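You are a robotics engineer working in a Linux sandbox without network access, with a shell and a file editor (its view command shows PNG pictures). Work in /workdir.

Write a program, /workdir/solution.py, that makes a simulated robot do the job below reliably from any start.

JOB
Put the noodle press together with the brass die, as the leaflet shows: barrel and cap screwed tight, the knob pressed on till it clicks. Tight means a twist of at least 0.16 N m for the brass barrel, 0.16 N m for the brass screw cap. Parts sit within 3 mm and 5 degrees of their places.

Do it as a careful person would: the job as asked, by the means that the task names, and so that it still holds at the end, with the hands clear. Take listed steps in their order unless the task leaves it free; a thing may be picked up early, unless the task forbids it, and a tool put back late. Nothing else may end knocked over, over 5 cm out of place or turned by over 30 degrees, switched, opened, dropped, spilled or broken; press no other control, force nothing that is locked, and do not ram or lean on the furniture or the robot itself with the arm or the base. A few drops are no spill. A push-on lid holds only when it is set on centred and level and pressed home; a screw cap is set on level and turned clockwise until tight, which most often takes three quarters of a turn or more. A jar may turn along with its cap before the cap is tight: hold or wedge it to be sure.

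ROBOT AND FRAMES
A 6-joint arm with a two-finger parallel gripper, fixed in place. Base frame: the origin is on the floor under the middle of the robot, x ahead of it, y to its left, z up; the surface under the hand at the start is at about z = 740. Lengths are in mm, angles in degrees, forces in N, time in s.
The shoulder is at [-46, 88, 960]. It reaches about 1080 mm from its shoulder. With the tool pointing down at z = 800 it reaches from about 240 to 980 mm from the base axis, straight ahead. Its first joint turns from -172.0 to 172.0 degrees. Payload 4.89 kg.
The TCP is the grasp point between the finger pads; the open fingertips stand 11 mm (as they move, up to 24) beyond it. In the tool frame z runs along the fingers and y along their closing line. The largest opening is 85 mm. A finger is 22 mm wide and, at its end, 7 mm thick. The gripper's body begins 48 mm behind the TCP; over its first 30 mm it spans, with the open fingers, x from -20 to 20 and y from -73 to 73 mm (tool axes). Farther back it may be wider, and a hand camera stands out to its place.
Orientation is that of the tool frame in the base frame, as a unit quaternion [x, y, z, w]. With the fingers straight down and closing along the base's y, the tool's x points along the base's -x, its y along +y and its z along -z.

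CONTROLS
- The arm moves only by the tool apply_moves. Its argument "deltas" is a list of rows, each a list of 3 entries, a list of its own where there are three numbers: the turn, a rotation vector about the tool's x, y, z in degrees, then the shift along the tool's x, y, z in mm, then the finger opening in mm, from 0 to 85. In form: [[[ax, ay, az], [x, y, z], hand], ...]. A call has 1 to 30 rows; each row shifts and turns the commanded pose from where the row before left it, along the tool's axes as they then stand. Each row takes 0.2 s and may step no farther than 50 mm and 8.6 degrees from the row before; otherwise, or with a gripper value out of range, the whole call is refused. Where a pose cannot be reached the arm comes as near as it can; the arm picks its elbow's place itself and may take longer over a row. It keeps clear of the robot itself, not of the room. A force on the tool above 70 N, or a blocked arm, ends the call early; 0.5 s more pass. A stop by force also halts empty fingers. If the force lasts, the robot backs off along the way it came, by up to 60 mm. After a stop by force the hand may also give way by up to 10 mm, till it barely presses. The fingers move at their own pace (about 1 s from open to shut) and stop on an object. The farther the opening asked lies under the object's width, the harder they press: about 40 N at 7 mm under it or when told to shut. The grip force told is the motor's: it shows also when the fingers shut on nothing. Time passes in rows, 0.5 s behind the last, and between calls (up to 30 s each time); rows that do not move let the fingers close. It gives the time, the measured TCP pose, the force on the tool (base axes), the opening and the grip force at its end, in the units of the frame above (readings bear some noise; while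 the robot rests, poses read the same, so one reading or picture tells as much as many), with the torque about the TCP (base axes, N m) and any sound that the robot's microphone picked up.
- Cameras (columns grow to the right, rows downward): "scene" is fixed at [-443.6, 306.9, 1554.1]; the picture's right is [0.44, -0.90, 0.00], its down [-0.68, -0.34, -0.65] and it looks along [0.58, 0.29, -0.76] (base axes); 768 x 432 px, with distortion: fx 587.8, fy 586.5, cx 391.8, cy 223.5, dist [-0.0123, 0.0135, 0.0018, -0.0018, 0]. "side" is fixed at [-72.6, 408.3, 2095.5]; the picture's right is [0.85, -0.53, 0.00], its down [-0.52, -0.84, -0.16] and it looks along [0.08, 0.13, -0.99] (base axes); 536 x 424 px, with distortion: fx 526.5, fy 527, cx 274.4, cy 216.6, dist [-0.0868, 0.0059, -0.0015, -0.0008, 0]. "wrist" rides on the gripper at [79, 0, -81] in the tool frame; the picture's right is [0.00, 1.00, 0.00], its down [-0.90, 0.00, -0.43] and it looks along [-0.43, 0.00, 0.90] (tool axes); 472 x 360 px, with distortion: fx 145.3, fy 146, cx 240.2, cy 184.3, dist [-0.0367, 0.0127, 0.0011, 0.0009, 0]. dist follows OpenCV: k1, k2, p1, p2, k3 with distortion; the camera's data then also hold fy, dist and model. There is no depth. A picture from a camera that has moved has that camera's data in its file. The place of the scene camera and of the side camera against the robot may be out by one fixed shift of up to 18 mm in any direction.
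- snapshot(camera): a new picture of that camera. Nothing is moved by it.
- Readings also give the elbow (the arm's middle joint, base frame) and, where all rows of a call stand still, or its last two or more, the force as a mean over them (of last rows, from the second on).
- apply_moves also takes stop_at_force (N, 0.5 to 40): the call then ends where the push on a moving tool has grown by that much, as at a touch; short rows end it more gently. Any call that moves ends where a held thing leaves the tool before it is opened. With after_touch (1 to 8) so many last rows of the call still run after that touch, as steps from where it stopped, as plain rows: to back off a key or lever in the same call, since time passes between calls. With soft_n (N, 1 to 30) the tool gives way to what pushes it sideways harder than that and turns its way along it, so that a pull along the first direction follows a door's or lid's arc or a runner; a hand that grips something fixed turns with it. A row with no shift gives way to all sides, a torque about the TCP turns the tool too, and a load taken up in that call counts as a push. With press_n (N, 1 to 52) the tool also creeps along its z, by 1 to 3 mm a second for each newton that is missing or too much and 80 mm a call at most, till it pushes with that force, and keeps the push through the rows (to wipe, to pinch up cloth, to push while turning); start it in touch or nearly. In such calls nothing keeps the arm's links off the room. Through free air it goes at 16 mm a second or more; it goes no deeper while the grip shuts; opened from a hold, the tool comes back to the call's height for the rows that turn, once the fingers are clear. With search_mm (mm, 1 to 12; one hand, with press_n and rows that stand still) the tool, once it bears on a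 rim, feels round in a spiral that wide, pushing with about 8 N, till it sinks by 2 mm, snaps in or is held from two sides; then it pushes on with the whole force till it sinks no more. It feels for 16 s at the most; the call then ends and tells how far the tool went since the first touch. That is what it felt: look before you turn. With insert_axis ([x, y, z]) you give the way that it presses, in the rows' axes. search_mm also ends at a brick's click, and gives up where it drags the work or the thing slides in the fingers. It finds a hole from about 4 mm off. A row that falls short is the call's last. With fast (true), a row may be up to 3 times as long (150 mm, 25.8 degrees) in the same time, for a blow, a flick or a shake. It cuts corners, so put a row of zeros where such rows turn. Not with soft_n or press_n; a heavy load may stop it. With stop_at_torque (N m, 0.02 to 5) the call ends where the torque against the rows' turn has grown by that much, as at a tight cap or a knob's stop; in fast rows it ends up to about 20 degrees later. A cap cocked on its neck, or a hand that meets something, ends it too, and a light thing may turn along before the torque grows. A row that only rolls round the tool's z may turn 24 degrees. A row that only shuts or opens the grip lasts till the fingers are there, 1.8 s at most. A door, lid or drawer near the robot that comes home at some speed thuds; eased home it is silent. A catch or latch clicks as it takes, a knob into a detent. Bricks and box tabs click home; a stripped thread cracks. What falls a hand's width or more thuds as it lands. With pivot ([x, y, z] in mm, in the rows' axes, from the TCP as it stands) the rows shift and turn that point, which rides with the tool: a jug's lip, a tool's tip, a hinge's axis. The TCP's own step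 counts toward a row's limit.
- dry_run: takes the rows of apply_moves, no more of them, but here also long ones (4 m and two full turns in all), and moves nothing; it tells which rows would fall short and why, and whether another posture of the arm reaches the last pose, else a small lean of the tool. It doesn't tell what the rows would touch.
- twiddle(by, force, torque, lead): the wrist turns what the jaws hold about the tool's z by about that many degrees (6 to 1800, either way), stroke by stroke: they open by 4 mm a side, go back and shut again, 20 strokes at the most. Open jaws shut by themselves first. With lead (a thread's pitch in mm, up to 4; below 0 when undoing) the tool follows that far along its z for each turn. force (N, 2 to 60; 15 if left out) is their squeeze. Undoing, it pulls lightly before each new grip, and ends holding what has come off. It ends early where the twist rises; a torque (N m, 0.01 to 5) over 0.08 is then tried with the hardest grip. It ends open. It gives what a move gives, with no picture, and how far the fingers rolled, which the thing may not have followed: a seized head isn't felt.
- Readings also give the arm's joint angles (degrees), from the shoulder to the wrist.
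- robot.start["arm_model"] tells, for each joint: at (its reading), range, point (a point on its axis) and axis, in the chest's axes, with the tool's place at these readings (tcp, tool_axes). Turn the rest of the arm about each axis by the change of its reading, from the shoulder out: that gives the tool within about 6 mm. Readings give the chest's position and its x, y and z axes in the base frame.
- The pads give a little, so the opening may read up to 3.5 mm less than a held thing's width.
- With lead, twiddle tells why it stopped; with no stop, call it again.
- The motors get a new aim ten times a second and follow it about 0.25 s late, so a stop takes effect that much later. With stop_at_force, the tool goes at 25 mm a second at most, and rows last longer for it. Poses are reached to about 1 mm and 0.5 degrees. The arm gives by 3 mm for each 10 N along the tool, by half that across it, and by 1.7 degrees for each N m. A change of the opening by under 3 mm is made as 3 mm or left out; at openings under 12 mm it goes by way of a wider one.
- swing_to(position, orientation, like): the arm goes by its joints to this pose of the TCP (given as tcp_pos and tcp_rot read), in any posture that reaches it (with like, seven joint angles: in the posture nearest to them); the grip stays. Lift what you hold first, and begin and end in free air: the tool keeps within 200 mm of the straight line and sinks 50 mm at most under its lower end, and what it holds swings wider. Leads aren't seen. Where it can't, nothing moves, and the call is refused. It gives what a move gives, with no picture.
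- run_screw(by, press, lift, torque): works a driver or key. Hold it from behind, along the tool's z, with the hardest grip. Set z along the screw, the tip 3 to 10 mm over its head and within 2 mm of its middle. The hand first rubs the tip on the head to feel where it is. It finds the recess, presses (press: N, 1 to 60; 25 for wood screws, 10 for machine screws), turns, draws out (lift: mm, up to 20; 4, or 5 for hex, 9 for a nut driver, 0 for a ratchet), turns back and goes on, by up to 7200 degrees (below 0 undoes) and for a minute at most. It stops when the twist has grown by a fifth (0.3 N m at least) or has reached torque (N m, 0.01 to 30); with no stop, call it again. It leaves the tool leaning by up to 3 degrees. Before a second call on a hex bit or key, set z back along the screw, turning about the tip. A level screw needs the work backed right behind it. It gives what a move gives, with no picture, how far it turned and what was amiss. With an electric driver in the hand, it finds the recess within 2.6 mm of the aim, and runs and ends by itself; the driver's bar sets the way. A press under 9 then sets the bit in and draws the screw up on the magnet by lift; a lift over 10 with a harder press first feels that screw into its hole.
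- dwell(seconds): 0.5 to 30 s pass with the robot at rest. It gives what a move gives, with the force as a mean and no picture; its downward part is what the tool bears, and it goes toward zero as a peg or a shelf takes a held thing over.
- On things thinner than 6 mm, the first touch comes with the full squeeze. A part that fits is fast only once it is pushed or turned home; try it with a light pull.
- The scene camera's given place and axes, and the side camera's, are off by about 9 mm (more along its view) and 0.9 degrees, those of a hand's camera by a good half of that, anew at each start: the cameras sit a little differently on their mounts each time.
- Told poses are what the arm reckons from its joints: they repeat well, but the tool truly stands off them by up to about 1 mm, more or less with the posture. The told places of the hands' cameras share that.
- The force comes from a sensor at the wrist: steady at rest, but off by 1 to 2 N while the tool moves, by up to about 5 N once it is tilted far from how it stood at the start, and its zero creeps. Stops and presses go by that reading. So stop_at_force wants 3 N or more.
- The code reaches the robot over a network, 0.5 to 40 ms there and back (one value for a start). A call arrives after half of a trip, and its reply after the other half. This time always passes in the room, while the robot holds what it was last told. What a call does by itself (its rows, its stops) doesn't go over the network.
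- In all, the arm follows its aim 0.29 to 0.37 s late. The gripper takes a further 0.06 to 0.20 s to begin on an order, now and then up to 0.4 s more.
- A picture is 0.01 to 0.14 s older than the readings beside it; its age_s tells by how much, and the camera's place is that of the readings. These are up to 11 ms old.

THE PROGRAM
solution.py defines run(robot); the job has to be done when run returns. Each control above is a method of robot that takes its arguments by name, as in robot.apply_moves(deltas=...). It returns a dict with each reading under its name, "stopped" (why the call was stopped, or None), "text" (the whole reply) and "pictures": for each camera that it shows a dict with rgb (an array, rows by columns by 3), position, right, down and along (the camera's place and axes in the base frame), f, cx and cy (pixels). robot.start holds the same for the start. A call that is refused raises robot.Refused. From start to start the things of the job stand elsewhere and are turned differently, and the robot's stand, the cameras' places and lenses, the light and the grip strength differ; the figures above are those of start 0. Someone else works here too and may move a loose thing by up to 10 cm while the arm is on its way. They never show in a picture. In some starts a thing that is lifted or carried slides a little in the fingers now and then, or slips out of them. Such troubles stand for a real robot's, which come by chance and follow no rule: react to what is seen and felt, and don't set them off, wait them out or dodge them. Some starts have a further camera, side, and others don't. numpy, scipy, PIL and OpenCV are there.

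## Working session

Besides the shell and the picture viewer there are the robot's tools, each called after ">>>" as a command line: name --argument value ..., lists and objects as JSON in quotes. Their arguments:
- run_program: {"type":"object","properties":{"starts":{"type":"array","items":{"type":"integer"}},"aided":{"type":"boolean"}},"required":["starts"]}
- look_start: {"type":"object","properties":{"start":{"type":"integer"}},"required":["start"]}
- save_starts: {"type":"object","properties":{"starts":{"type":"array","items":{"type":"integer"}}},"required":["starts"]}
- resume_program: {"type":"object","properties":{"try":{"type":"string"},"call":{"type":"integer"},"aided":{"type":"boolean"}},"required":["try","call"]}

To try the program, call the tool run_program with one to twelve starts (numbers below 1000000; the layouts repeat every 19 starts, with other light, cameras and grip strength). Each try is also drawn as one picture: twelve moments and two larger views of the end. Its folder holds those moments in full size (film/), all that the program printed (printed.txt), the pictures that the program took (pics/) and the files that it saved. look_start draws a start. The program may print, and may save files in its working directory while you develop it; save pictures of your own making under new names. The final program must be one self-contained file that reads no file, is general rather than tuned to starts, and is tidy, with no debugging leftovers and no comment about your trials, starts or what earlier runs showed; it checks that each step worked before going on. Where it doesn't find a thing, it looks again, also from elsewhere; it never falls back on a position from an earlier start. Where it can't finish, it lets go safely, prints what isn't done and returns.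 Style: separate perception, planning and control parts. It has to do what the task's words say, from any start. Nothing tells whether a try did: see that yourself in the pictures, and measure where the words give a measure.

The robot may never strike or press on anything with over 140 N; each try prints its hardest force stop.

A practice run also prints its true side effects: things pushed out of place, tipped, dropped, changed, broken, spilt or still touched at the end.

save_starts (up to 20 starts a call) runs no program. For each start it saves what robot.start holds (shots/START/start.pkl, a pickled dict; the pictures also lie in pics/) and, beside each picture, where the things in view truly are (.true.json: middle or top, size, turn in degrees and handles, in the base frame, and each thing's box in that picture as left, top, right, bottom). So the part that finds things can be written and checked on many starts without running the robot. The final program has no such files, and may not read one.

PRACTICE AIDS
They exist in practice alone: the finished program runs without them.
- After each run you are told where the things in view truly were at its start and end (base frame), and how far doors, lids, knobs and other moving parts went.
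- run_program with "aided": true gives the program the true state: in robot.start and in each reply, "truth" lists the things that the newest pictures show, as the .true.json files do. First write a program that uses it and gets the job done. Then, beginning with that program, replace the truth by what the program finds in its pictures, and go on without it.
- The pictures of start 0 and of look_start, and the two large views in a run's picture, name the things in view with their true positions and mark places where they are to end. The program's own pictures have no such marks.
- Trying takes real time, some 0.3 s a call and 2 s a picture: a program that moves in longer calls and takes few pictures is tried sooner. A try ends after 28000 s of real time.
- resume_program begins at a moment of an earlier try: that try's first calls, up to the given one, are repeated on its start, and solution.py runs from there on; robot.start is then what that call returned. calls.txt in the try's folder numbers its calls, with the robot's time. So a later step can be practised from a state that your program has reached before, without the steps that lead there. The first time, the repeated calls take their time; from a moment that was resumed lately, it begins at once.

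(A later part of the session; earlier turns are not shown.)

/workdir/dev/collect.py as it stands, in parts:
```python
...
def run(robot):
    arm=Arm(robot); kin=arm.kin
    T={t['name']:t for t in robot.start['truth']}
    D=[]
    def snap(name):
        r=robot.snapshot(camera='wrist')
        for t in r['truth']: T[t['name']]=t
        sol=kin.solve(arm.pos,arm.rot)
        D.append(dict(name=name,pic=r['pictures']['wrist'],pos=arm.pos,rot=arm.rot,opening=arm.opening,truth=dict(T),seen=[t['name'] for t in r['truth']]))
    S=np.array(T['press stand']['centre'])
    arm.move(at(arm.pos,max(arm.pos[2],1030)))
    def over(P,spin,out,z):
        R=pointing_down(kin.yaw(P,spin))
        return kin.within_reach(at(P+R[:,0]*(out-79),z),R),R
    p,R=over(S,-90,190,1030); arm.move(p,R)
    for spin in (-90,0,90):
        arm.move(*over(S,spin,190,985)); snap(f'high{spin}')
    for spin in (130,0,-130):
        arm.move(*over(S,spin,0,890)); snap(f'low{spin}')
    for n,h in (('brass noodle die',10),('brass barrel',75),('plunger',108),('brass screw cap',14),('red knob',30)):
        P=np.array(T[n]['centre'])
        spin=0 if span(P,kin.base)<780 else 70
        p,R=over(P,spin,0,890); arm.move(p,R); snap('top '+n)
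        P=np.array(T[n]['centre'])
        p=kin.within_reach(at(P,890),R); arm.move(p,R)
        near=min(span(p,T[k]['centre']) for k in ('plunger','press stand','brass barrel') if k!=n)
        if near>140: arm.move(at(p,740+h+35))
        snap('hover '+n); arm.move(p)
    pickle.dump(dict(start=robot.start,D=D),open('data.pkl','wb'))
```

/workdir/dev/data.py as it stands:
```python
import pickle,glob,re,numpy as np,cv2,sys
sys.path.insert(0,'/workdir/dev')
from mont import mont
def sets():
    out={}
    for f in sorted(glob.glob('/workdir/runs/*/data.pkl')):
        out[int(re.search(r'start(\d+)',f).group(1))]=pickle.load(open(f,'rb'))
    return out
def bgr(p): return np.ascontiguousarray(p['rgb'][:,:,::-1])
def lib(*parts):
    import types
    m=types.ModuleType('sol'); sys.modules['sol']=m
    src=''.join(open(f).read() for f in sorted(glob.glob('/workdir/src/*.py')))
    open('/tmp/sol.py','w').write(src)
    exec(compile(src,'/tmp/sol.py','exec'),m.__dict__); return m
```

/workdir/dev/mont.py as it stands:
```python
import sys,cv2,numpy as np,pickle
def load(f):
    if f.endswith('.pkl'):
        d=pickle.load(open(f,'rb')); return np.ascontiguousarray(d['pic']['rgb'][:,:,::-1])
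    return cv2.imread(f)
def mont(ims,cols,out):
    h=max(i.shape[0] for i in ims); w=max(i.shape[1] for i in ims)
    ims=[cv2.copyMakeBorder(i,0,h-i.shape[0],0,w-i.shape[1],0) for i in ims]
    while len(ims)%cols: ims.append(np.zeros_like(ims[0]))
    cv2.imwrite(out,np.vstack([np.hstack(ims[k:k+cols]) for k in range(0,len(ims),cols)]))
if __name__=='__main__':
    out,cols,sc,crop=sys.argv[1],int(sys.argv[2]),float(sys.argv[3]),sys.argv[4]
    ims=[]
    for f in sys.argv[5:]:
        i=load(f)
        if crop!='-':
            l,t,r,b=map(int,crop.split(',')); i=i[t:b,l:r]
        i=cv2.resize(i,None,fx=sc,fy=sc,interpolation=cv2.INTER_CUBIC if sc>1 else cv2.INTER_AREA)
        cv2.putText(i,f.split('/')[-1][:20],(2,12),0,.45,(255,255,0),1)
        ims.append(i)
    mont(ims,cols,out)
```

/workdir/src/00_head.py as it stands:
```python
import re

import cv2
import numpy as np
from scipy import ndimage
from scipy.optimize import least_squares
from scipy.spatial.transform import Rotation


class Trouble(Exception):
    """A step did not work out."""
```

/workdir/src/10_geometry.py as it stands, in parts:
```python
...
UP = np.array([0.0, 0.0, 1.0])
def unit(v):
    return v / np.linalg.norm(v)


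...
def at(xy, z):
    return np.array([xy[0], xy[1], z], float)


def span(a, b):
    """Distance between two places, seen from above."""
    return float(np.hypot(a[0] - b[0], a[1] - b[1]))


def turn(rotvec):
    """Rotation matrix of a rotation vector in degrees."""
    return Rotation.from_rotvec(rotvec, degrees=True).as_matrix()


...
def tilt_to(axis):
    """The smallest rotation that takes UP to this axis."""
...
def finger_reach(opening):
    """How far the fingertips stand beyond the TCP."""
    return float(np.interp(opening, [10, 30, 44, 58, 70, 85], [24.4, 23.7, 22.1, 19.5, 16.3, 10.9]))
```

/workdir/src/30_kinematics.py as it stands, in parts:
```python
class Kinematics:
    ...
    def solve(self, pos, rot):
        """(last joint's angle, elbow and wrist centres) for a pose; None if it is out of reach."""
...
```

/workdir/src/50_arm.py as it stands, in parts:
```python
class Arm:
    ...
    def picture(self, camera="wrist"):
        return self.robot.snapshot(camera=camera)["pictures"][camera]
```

View /workdir/v/a.png

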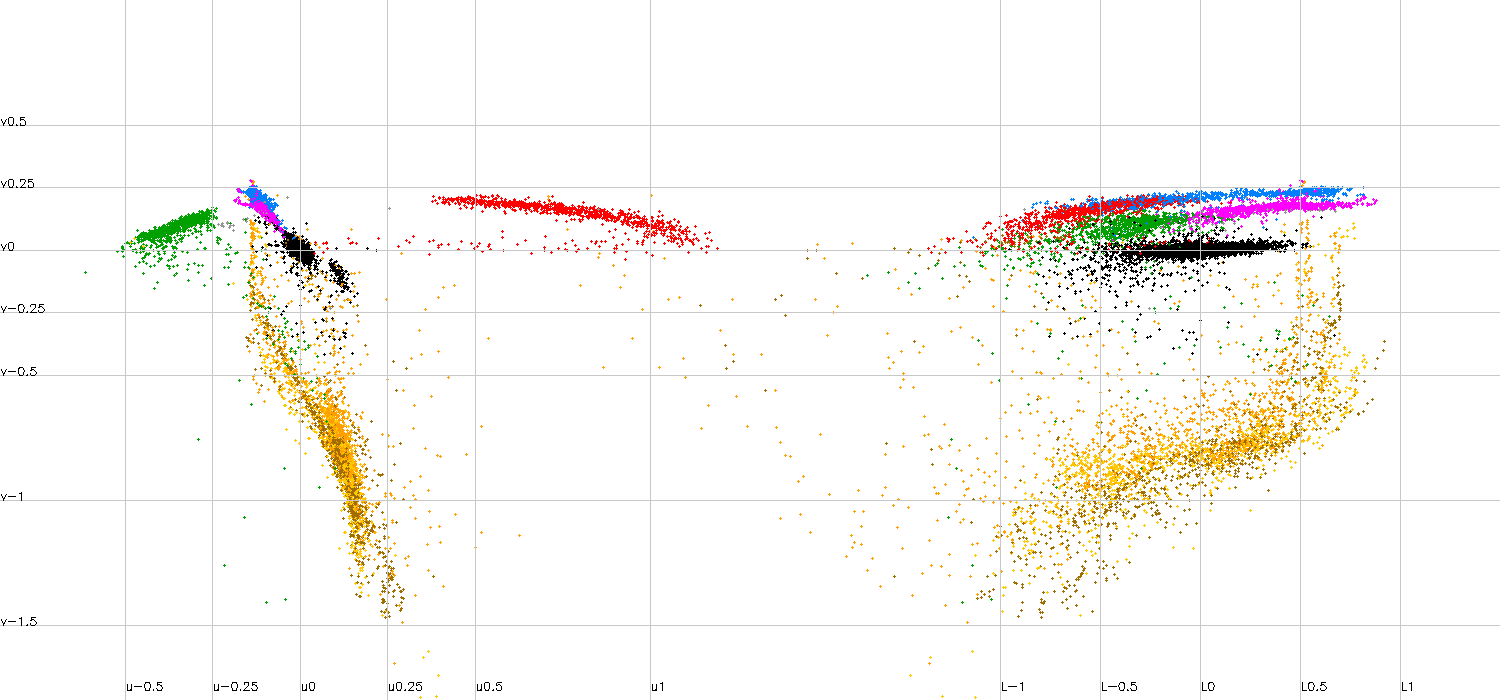

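```bash
cd /workdir/src && cat > 05_parts.py <<'E'
# ----------------------------------------------------------------------------
# The parts. Each is a solid of revolution: convex pieces of (height, radius).
# ----------------------------------------------------------------------------

@dataclass(frozen=True)
class Part:
    name: str
    colour: str
    pieces: tuple

    @property
    def height(self):
        return max(h for piece in self.pieces for h, _ in piece)

    @property
    def radius(self):
        return max(r for piece in self.pieces for _, r in piece)


@dataclass(frozen=True)
class Pose:
    """Where a part is: the middle of its foot, and its axis from foot to top."""
    foot: np.ndarray
    axis: np.ndarray

    def point(self, height):
        return self.foot + height * self.axis


STAND = Part("stand", "green", (((0, 68), (6, 68)), ((65, 44), (75, 44))))
DIE = Part("brass die", "brass", (((0, 22), (10, 22)),))
BARREL = Part("barrel", "brass", (((0, 29), (10, 29)), ((10, 26), (75, 26))))
PLUNGER = Part("plunger", "white", (((0, 22), (8, 22)), ((8, 6), (108, 6))))
CAP = Part("cap", "brass", (((0, 29), (14, 29)),))
KNOB = Part("knob", "red", (((0, 12), (14, 12)), ((15, 17), (19, 20), (24, 19), (30, 8))))
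NECK_HEIGHT, NECK_RADIUS = 83.0, 24.5


E
sed -i 's/^import re$/import re\nfrom dataclasses import dataclass/' 00_head.py
cat > 20_view.py <<'E'
# ----------------------------------------------------------------------------
# Perception
# ----------------------------------------------------------------------------

def ramp(x, low, high):
    return np.clip((x - low) / (high - low), 0.0, 1.0)


def sample(image, pixels):
    """Bilinear lookup at an array (rows, columns, 2) of pixel places."""
    pixels = np.clip(pixels, -1e4, 1e4).astype(np.float32)
    return cv2.remap(image, pixels[..., 0], pixels[..., 1], cv2.INTER_LINEAR, borderValue=0)


def colour_classes(rgb):
    """Soft masks of the materials, judged against the wood of the bench, which fills most of a picture."""
    image = cv2.GaussianBlur(rgb.astype(np.float32), (0, 0), 0.8) + 4.0
    light = np.log(image[..., 1])
    red, blue = np.log(image[..., 0]) - light, np.log(image[..., 2]) - light
    warm = (red > 0.0) & (red < 0.45) & (blue < -0.1) & (blue > -0.65) & (red - blue > 0.2) & (light > 4.0)
    if warm.sum() < 500:
        warm = np.ones_like(warm)
    counts, reds, blues = np.histogram2d(red[warm], blue[warm], 60, [[-0.1, 0.5], [-0.65, -0.05]],
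                                         weights=image[..., 1][warm] ** 2)
    i, j = np.unravel_index(ndimage.gaussian_filter(counts, 2.0).argmax(), counts.shape)
    typical = warm & (np.hypot(red - reds[i], blue - blues[j]) < 0.06)
    if not typical.any():
        typical = warm
    u, v = red - np.median(red[typical]), blue - np.median(blue[typical])
    level = light - np.median(light[typical])
    glare = ramp(image[..., 1], 238, 250) * ramp(level, 0.25, 0.35)
    lit = ramp(level, -1.5, -1.1)
    classes = {
        "brass": np.maximum(ramp(-v, 0.24, 0.46) * ramp(-u, -0.7, -0.5) * ramp(u, -0.3, -0.2),
                            glare * ramp(-v, -0.13, -0.07)),
        "red": ramp(u, 0.2, 0.45) * ramp(v, -0.35, -0.2),
        "green": ramp(-u, 0.14, 0.26) * ramp(v, -0.3, -0.15) * ramp(-v, -0.4, -0.3) * lit,
        "white": ramp(v, 0.05, 0.12) * ramp(u, -0.26, -0.2) * ramp(-u, -0.05, 0.0) * ramp(level, -0.7, -0.4),
        "wood": ramp(-np.hypot(u / 0.8, v), -0.11, -0.07) * ramp(level, -1.1, -0.8) * (1.0 - glare),
    }
    return {name: mask.astype(np.float32) for name, mask in classes.items()}


class View:
    """A picture with its camera model."""

    def __init__(self, picture, mount=np.zeros(6), hand=None):
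        self.rgb = picture["rgb"].astype(np.float32)
        self.classes = colour_classes(picture["rgb"])
        self.focal = np.array([picture["f"], picture.get("fy", picture["f"])])
        self.centre = np.array([picture["cx"], picture["cy"]])
        self.dist = np.array(picture.get("dist", np.zeros(5)), float)
        told = np.column_stack([picture["right"], picture["down"], picture["along"]])
        self.told = np.array(picture["position"], float), Rotation.from_matrix(told).as_matrix()
        self.hand = hand
        self.remount(mount)
        self.mask_hand()

    def remount(self, mount):
        """Applies a shift and a turn, in the camera's axes, to its told place."""
        position, axes = self.told
        self.position, self.axes = position + axes @ mount[:3], axes @ turn(mount[3:])

    def mask_hand(self):
        """Marks the pixels that the hand (given as spheres) leaves clear."""
        height, width = self.rgb.shape[:2]
        clear = np.ones((height // 2, width // 2), bool)
        if self.hand is not None:
            rays = self.rays(np.dstack(np.meshgrid(np.arange(0.5, width, 2), np.arange(0.5, height, 2))))
            for *middle, radius in self.hand:
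                offset = np.array(middle) - self.position
                if offset @ offset > (radius + 8.0) ** 2:
                    clear &= rays @ offset < np.sqrt(offset @ offset - radius ** 2)
        self.clear = cv2.resize(clear.astype(np.float32), (width, height))
        self.clear[[0, 1, -2, -1], :] = self.clear[:, [0, 1, -2, -1]] = 0.0

    def project(self, points):
        local = (points - self.position) @ self.axes
        depth = np.maximum(local[..., 2], 0.3 * np.hypot(local[..., 0], local[..., 1]) + 1e-6)
        x, y = local[..., 0] / depth, local[..., 1] / depth
        k1, k2, p1, p2, k3 = self.dist
        r2 = x * x + y * y
        scale = 1.0 + r2 * (k1 + r2 * (k2 + r2 * k3))
        return np.stack([x * scale + 2 * p1 * x * y + p2 * (r2 + 2 * x * x),
                         y * scale + 2 * p2 * x * y + p1 * (r2 + 2 * y * y)], -1) * self.focal + self.centre

    def rays(self, pixels):
        flat = ((pixels - self.centre) / self.focal).reshape(-1, 1, 2)
        flat = cv2.undistortPoints(flat, np.eye(3), self.dist).reshape(-1, 2)
        rays = np.column_stack([flat, np.ones(len(flat))]) @ self.axes.T
        return (rays / np.linalg.norm(rays, axis=1, keepdims=True)).reshape(pixels.shape[:-1] + (3,))

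    def on_level(self, pixel, z):
        """Where a pixel's ray meets this height; None if it looks too flat."""
        ray = self.rays(np.asarray(pixel, float))
        return self.position + ray * (z - self.position[2]) / ray[2] if ray[2] < -0.25 else None


def circle(pose, height, radius, count=48):
    angles = np.linspace(0.0, 2 * np.pi, count, endpoint=False)
    flat = np.column_stack([radius * np.cos(angles), radius * np.sin(angles), np.full(count, height)])
    return pose.foot + flat @ tilt_to(pose.axis).T


def hulls(view, part, pose):
    """For each convex piece, the points of its surface that form its outline in this view."""
    result = []
    for piece in part.pieces:
        points = np.vstack([circle(pose, h, r) for h, r in piece])
        sight = (points - view.position) @ tilt_to(unit(points.mean(0) - view.position))
        flat = 100.0 * sight[:, :2] / np.maximum(sight[:, 2:], 1.0)
        result.append(points[cv2.convexHull(flat.astype(np.float32), returnPoints=False)[:, 0]])
    return result


def outline(view, part, pose):
    """Points on the part's silhouette, with their outward directions in the picture."""
    loops = hulls(view, part, pose)
    polygons = [view.project(loop).astype(np.float32) for loop in loops]
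    points, normals = [], []
    for index, (loop, polygon) in enumerate(zip(loops, polygons)):
        closed = np.vstack([loop, loop[:1]])
        run = np.r_[0.0, np.cumsum(np.linalg.norm(np.diff(view.project(closed), axis=0), axis=1))]
        stops = np.linspace(0.0, run[-1], int(np.clip(run[-1] / 2.0, 24, 100)), endpoint=False)
        dense = np.column_stack([np.interp(stops, run, closed[:, k]) for k in range(3)])
        pixels = view.project(dense)
        tangent = np.roll(pixels, -1, 0) - np.roll(pixels, 1, 0)
        normal = tangent[:, ::-1] * [1.0, -1.0] / (np.linalg.norm(tangent, axis=1, keepdims=True) + 1e-9)
        normal *= np.sign(np.sum(normal * (pixels - pixels.mean(0))))
        keep = sample(view.clear, pixels[None])[0] > 0.5
        for other in polygons[:index] + polygons[index + 1:]:
            keep &= np.array([cv2.pointPolygonTest(other, (x, y), True) < -0.3 for x, y in pixels])
        points.append(dense[keep])
        normals.append(normal[keep])
    return np.vstack(points), np.vstack(normals)


@dataclass
class Edges:
    """Model points, the pixels where the picture shows them, and along which direction that was sought."""
    view: View
    points: np.ndarray
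    pixels: np.ndarray
    normals: np.ndarray
    weights: np.ndarray

    def errors(self, points):
        return np.sum((self.view.project(points) - self.pixels) * self.normals, axis=1)


def find_edges(view, part, pose, reach):
    """Seeks the outline within `reach` pixels: by colour class from afar, by contrast when near."""
    points, normals = outline(view, part, pose)
    if not len(points):
        return Edges(view, points, np.zeros((0, 2)), normals, np.zeros(0))
    pixels = view.project(points)
    steps = np.arange(-reach - 2.0, reach + 2.01, 0.25)
    lines = pixels[:, None] + normals[:, None] * steps[None, :, None]
    if reach > 2.0:
        strength = -ndimage.gaussian_filter1d(sample(view.classes[part.colour], lines), 4.0, order=1) / 0.08
    else:
        slope = ndimage.gaussian_filter1d(sample(view.rgb, lines), 2.0, axis=1, order=1) * 4.0
        grey = slope.mean(axis=2, keepdims=True)
        strength = np.sqrt(grey[..., 0] ** 2 + 4.0 * np.sum((slope - grey) ** 2, axis=2)) / 20.0
    best = np.argmax(strength * np.exp(-0.5 * (steps / reach) ** 2), axis=1)
    rows = np.arange(len(best))
    for _ in range(3):
        best = np.clip(best, 1, len(steps) - 2)
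        best = best - 1 + np.argmax(strength[rows[:, None], best[:, None] + [-1, 0, 1]], axis=1)
    best = np.clip(best, 1, len(steps) - 2)
    before, peak, after = (strength[rows, best + k] for k in (-1, 0, 1))
    offset = steps[best] + 0.125 * np.clip((after - before) / np.maximum(2 * peak - before - after, 1e-6), -1, 1)
    weights = ramp(peak, 0.2, 0.8) * (np.abs(offset) <= reach + 0.5)
    return Edges(view, points, pixels + normals * offset[:, None], normals, weights)


def solve_edges(groups, make_pose, start, stiffness):
    """Adjusts the parameters of a pose so that its edge points fall on the edges found."""
    origin = make_pose(start)
    back = tilt_to(origin.axis)

    def errors(values):
        pose = make_pose(values)
        moved = tilt_to(back.T @ pose.axis)
        rotation = back @ moved @ back.T
        return np.concatenate([g.weights * g.errors(pose.foot + (g.points - origin.foot) @ rotation.T)
                               for g in groups] + [(values - start) * stiffness])

    return least_squares(errors, start, loss="soft_l1", f_scale=0.4, diff_step=None, max_nfev=12).x


def fit(views, part, make_pose, start, reaches=(6.0, 4.0, 3.0, 1.5, 1.0), stiffness=0.05):
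    """Fits the part's outline. Returns the parameters and the share of the outline that agrees."""
    values = np.array(start, float)
    for reach in reaches:
        groups = [find_edges(view, part, make_pose(values), reach) for view in views]
        values = solve_edges(groups, make_pose, values, stiffness)
    groups = [find_edges(view, part, make_pose(values), 1.5) for view in views]
    agrees = np.concatenate([(np.abs(g.errors(g.points)) < 0.9) & (g.weights > 0.2) for g in groups])
    return values, float(agrees.mean()) if len(agrees) > 8 else 0.0


def standing(level):
    return lambda values: Pose(at(values, level), UP)


E
cat > 28_hand.py <<'E'
# ----------------------------------------------------------------------------
# Planning
# ----------------------------------------------------------------------------

def hand_spheres(opening):
    """The hand as spheres (x, y, z, radius) in the tool frame."""
    half, tip = opening / 2.0, finger_reach(opening)
    finger = [(x, half + 3.5, tip - back, 4.5) for x in (-7.5, 0.0, 7.5) for back in (4.0, 10.0)]
    finger += [(x, half + side, tip - back, radius) for x in (-6.0, 6.0) for side, back, radius in
               ((5.0, 18.0, 6.5), (6.5, 27.0, 7.5), (8.0, 36.0, 9.0), (20.0, 46.0, 12.0))]
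    finger += [(x, y, z, radius) for x in (-8.0, 8.0) for y, z, radius in
               ((half + 3.0, tip - 48.0, 12.0), (half / 2 + 8.0, tip - 62.0, 13.0),
                (max(half + 20.0, 48.0), -50.0, 13.0), (max(half + 16.0, 50.0), -70.0, 15.0))]
    finger += [(0.0, 18.0, -68.0, 21.0), (0.0, 38.0, -75.0, 20.0)]
    body = [(0, 0, -110, 42), (0, 0, -150, 42), (0, 0, -195, 42), (-47, 0, -102, 29),
            (84, 0, -92, 23), (56, 0, -108, 13)]
    return np.array(finger + [(x, -y, z, r) for x, y, z, r in finger] + body, float)


def placed(spheres, pos, rot):
    return np.column_stack([pos + spheres[:, :3] @ rot.T, spheres[:, 3]])


E
cat > /tmp/c.py <<'E'
import sys; sys.path.insert(0,'dev')
from data import *
M=lib(); S=sets()
ims=[]
def paint(v):
    C=v.classes; out=np.zeros(v.rgb.shape,np.float32)
    for n,c in (('brass',(0,200,255)),('red',(0,0,255)),('green',(0,200,0)),('white',(255,255,255)),('wood',(90,70,70))): out+=C[n][...,None]*c
    out[...,0]+=(1-v.clear)*120; out[...,2]+=(1-v.clear)*120
    return np.clip(out,0,255).astype(np.uint8)
for k,j in ((11,0),(17,2),(31,2),(34,4),(33,1),(23,1)):
    d=S[k]['D'][j]; v=M.View(d['pic'],hand=M.placed(M.hand_spheres(85),d['pos'],d['rot'])); ims.append(paint(v))
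for k in (12,14,15):
    s=pickle.load(open(f'shots/{k}/start.pkl','rb')); ims.append(cv2.resize(paint(M.View(s['pictures']['scene']))[:,100:666],(472,360)))
mont(ims,3,'v/a.png')
E
cd ..; python3 /tmp/c.py
```

```text
(no output)
```

View /workdir/v/a.png

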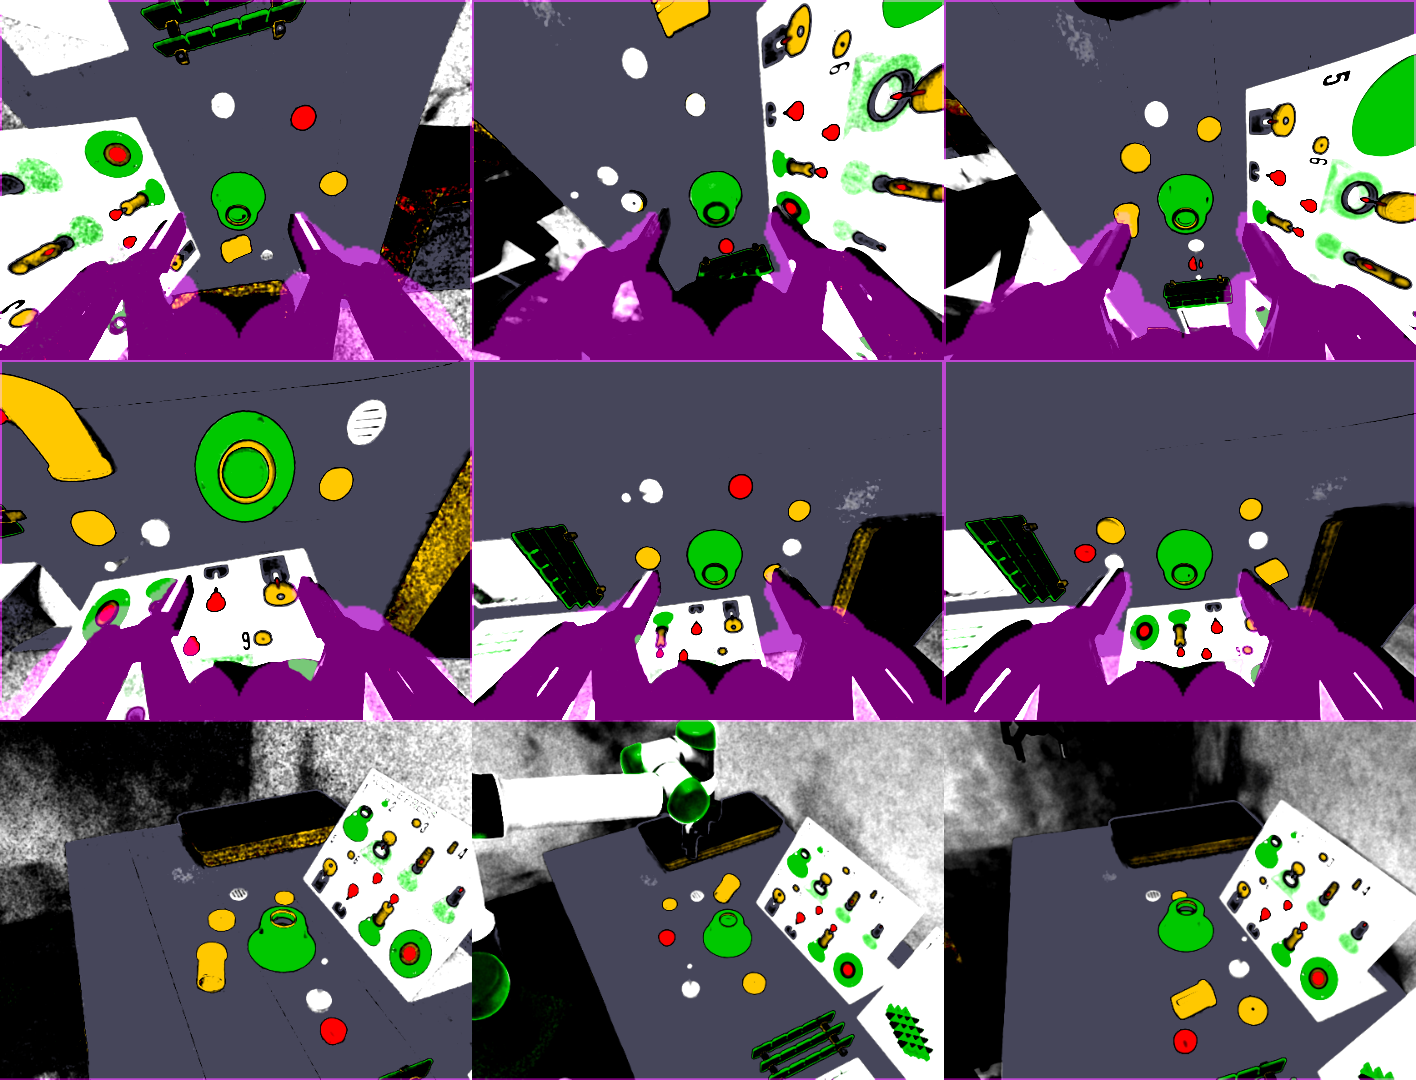

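```bash
cd /workdir/src && python3 - <<'E'
s=open('20_view.py').read()
s=s.replace('''    classes = {
        "brass": np.maximum(ramp(-v, 0.24, 0.46) * ramp(-u, -0.7, -0.5) * ramp(u, -0.3, -0.2),
                            glare * ramp(-v, -0.13, -0.07)),
''','''    yellow = ramp(-v, 0.24, 0.46) * ramp(-u, -0.7, -0.5) * ramp(u, -0.3, -0.2)
    classes = {
        "yellow": np.maximum(yellow, glare * ramp(-v, -0.07, 0.0)),
        "brass": np.maximum(yellow, glare),
''')
open('20_view.py','w').write(s)
E
cat > 22_calib.py <<'E'
def find_neck(view, pose, reach):
    """Seeks the middle line of the stand's brass neck, a thin warm ring on green."""
    points = circle(pose, NECK_HEIGHT, NECK_RADIUS)
    pixels = view.project(points)
    across = view.project(circle(pose, NECK_HEIGHT, NECK_RADIUS + 1.0)) - pixels
    normals = across / np.linalg.norm(across, axis=1, keepdims=True)
    steps = np.arange(-reach, reach + 0.01, 0.25)
    colour = sample(view.rgb, pixels[:, None] + normals[:, None] * steps[None, :, None])
    warmth = colour[..., 0] - 0.5 * (colour[..., 1] + colour[..., 2])
    warmth -= np.maximum(warmth[:, :1], warmth[:, -1:])
    peak = warmth.max(axis=1)
    ridge = np.maximum(warmth - 0.3 * peak[:, None], 0.0) + 1e-6
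    offset = ridge @ steps / ridge.sum(axis=1)
    weights = ramp(peak, 8.0, 25.0) * (sample(view.clear, pixels[None])[0] > 0.5)
    return Edges(view, points, pixels + normals * offset[:, None], normals, weights)


def stand_edges(view, pose, reach):
    """The stand's outline, and its neck where the camera looks straight down on it."""
    groups = [find_edges(view, STAND, pose, reach)]
    if reach <= 3.0 and span(view.position, pose.foot) < 35.0:
        groups.append(find_neck(view, pose, 5.0))
    return groups


def calibrate(views, place, level):
    """Finds how the hand camera really sits, from views of the stand all round.

    Returns the mount correction, the stand's place and the worst view's agreement with them."""
    values = np.r_[place[:2], np.zeros(6)]
    stiffness = np.array([0.0, 0.0, 0.05, 0.05, 0.05, 0.5, 0.5, 0.5])

    def apply(values):
        for view in views:
            view.remount(values[2:])
        return Pose(at(values, level), UP)

    for reach in (12.0, 8.0, 4.0, 3.0, 1.5, 1.0):
        pose = apply(values)
        groups = [g for view in views for g in stand_edges(view, pose, reach)]

        def errors(values):
            shift = apply(values).foot - pose.foot
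            return np.concatenate([g.weights * g.errors(g.points + shift) for g in groups] + [values * stiffness])

        values = least_squares(errors, values, loss="soft_l1", f_scale=0.3, max_nfev=15).x
    pose = apply(values)
    for view in views:
        view.mask_hand()
    return values[2:], pose, min(agreement([find_edges(view, STAND, pose, 1.5)]) for view in views)


E
python3 - <<'E'
s=open('20_view.py').read()
s=s.replace('''    groups = [find_edges(view, part, make_pose(values), 1.5) for view in views]
    agrees = np.concatenate([(np.abs(g.errors(g.points)) < 0.9) & (g.weights > 0.2) for g in groups])
    return values, float(agrees.mean()) if len(agrees) > 8 else 0.0
''','''    return values, agreement([find_edges(view, part, make_pose(values), 1.5) for view in views])
''').replace('''def fit(views''','''def agreement(groups):
    """The share of an outline that has an edge of the picture within a pixel."""
    agrees = np.concatenate([(np.abs(g.errors(g.points)) < 1.0) & (g.weights > 0.2) for g in groups])
    return float(agrees.mean()) if len(agrees) > 8 else 0.0


def fit(views''').replace(", diff_step=None","")
open('20_view.py','w').write(s)
E
cat > ../dev/shape.py <<'E'
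import sys,time; sys.path.insert(0,'/workdir/dev')
from data import *
from scipy.optimize import least_squares
M=lib(); S=sets()
def views(s): return [M.View(d['pic'],hand=M.placed(M.hand_spheres(85),d['pos'],d['rot'])) for d in s['D']]
V={k:views(s) for k,s in S.items() if k!=19}
def shape_jac(part,pose,g):
    """d error / d (h,r) of every profile vertex"""
    verts=[(i,j) for i,p in enumerate(part.pieces) for j in range(len(p))]
    d=g.points-pose.foot; h=d@pose.axis; rad=d-h[:,None]*pose.axis; r=np.linalg.norm(rad,axis=1); rad/=r[:,None]
    e0=g.errors(g.points); eh=(g.errors(g.points+.01*pose.axis)-e0)/.01; er=(g.errors(g.points+.01*rad)-e0)/.01
    J=np.zeros((len(h),2*len(verts)))
    for n in range(len(h)):
        best=None
        for i,p in enumerate(part.pieces):
            for j in range(len(p)-1):
                a,b=np.array(p[j],float),np.array(p[j+1],float); t=np.clip((np.array([h[n],r[n]])-a)@(b-a)/((b-a)@(b-a)),0,1)
                dd=np.linalg.norm(a+t*(b-a)-[h[n],r[n]])
                if best is None or dd<best[0]: best=(dd,verts.index((i,j)),t)
        _,k,t=best
        J[n,2*k:2*k+4]=[(1-t)*eh[n],(1-t)*er[n],t*eh[n],t*er[n]]
    return J
def update(part,x):
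    it=iter(x.reshape(-1,2)); return M.Part(part.name,part.colour,tuple(tuple(tuple(np.round(np.array(v)+next(it),2).tolist()) for v in p) for p in part.pieces))
def calib(verbose=False):
    R={}
    for k,vs in V.items():
        T=np.array(S[k]['D'][0]['truth']['press stand']['centre'])
        m,pose,ag=M.calibrate(vs[:6],T+[2,-2,0],740.); R[k]=(m,pose)
        for v in vs[6:]: v.remount(m); v.mask_hand()
        if verbose:
            res=[np.round(np.sqrt(np.average(np.minimum(g.errors(g.points)**2,1),weights=g.weights)),2) for v in vs[:6] for g in M.stand_edges(v,pose,1.0)]
            print(k,np.round(m,2),np.round(pose.foot[:2]-T[:2],2),round(ag,2),*res)
    return R
if __name__=='__main__':
  for it in range(3):
    R=calib(it==2); rows=[]
    for k,vs in V.items():
        m,pose=R[k]; blocks=[]
        for v in vs[:6]:
            for n,g in enumerate(M.stand_edges(v,pose,1.5)):
                e=g.errors(g.points); N=np.zeros((len(e),8))
                for a in range(2): N[:,a]=(g.errors(g.points+np.eye(3)[a]*.01)-e)/.01
                for a in range(6): v.remount(m+np.eye(6)[a]*.01); N[:,2+a]=(g.errors(g.points)-e)/.01
                v.remount(m)
                J=np.zeros((len(e),sum(map(len,M.STAND.pieces))*2+1))
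                if n==0: J[:,:-1]=shape_jac(M.STAND,pose,g)
                else: J[:,-1]=(g.errors(M.circle(pose,83,M.NECK_RADIUS+.01))-e)/.01
                w=g.weights/np.sqrt(1+(e/.3)**2)
                blocks.append(np.column_stack([e,J,N])*w[:,None])
        B=np.vstack(blocks); N=B[:,-8:]; B=B[:,:-8]; rows.append(B-N@np.linalg.lstsq(N,B,rcond=None)[0])
    B=np.vstack(rows); J=B[:,1:]; reg=np.eye(J.shape[1])*.5; reg[1,1]=reg[0,0]=1e4
    x=-np.linalg.solve(J.T@J+reg,J.T@B[:,0]); M.STAND=update(M.STAND,x[:-1]); M.NECK_RADIUS+=x[-1]; print(M.STAND.pieces,M.NECK_RADIUS)
E
cd ..; time python3 dev/shape.py
```

```text
(((0.0, 68.0), (7.4, 68.19)), ((65.0, 44.15), (73.71, 43.74))) 23.699577410834717
(((0.0, 68.0), (7.8, 68.17)), ((65.0, 44.16), (74.22, 42.98))) 23.61991569585815
11 [ 2.05 -2.42 -0.9  -0.53  0.38 -0.32] [-0.57  0.06] 0.99 0.19 0.19 0.23 0.14 0.58 0.22 0.21 0.15 0.46
2 [-2.75  0.26  3.06  0.09  0.22 -0.04] [-0.62  0.3 ] 0.99 0.18 0.21 0.16 0.15 0.25 0.15 0.13 0.15 0.25
17 [-6.59  3.35 -8.37 -0.01 -0.23  0.17] [-0.13  0.06] 1.0 0.28 0.23 0.28 0.16 0.45 0.17 0.26 0.14 0.33
20 [ 1.44 -2.57  9.33 -0.2   0.4   0.14] [0.35 0.51] 0.99 0.21 0.21 0.24 0.17 0.19 0.17 0.28 0.19 0.13
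22 [-0.59 -0.94 -8.42  0.23  0.29  0.26] [-0.01  0.09] 1.0 0.19 0.21 0.2 0.13 0.21 0.17 0.31 0.13 0.34
23 [ 0.91  3.37 10.76 -0.17  0.08 -0.25] [-0.79  0.85] 0.97 0.26 0.23 0.26 0.23 0.54 0.21 0.24 0.2 0.58
27 [-3.37  1.09 -7.42  0.    0.7  -0.68] [ 0.47 -0.79] 0.98 0.31 0.22 0.28 0.23 0.36 0.25 0.25 0.23 0.36
29 [-0.65 -0.58  5.   -0.47  0.2  -0.04] [-0.12  0.02] 0.99 0.19 0.21 0.26 0.13 0.25 0.16 0.24 0.15 0.39
31 [-2.42 -6.89  8.58 -0.05  0.19 -0.22] [0.2 0.4] 0.98 0.26 0.18 0.21 0.14 0.44 0.19 0.19 0.17 0.48
33 [-1.96  2.62  6.98 -0.12 -0.43  0.42] [-0.99 -0.3 ] 0.99 0.27 0.22 0.26 0.15 0.24 0.22 0.23 0.21 0.13
34 [-4.9  -3.61  0.33 -0.5   0.01 -0.58] [0.6  0.19] 1.0 0.2 0.22 0.2 0.15 0.14 0.15 0.26 0.15 0.21
(((0.0, 68.0), (8.06, 68.13)), ((65.0, 44.18), (75.13, 42.13))) 23.594549970890274
real	0m18.436s
user	0m16.718s
sys	0m1.546s
```

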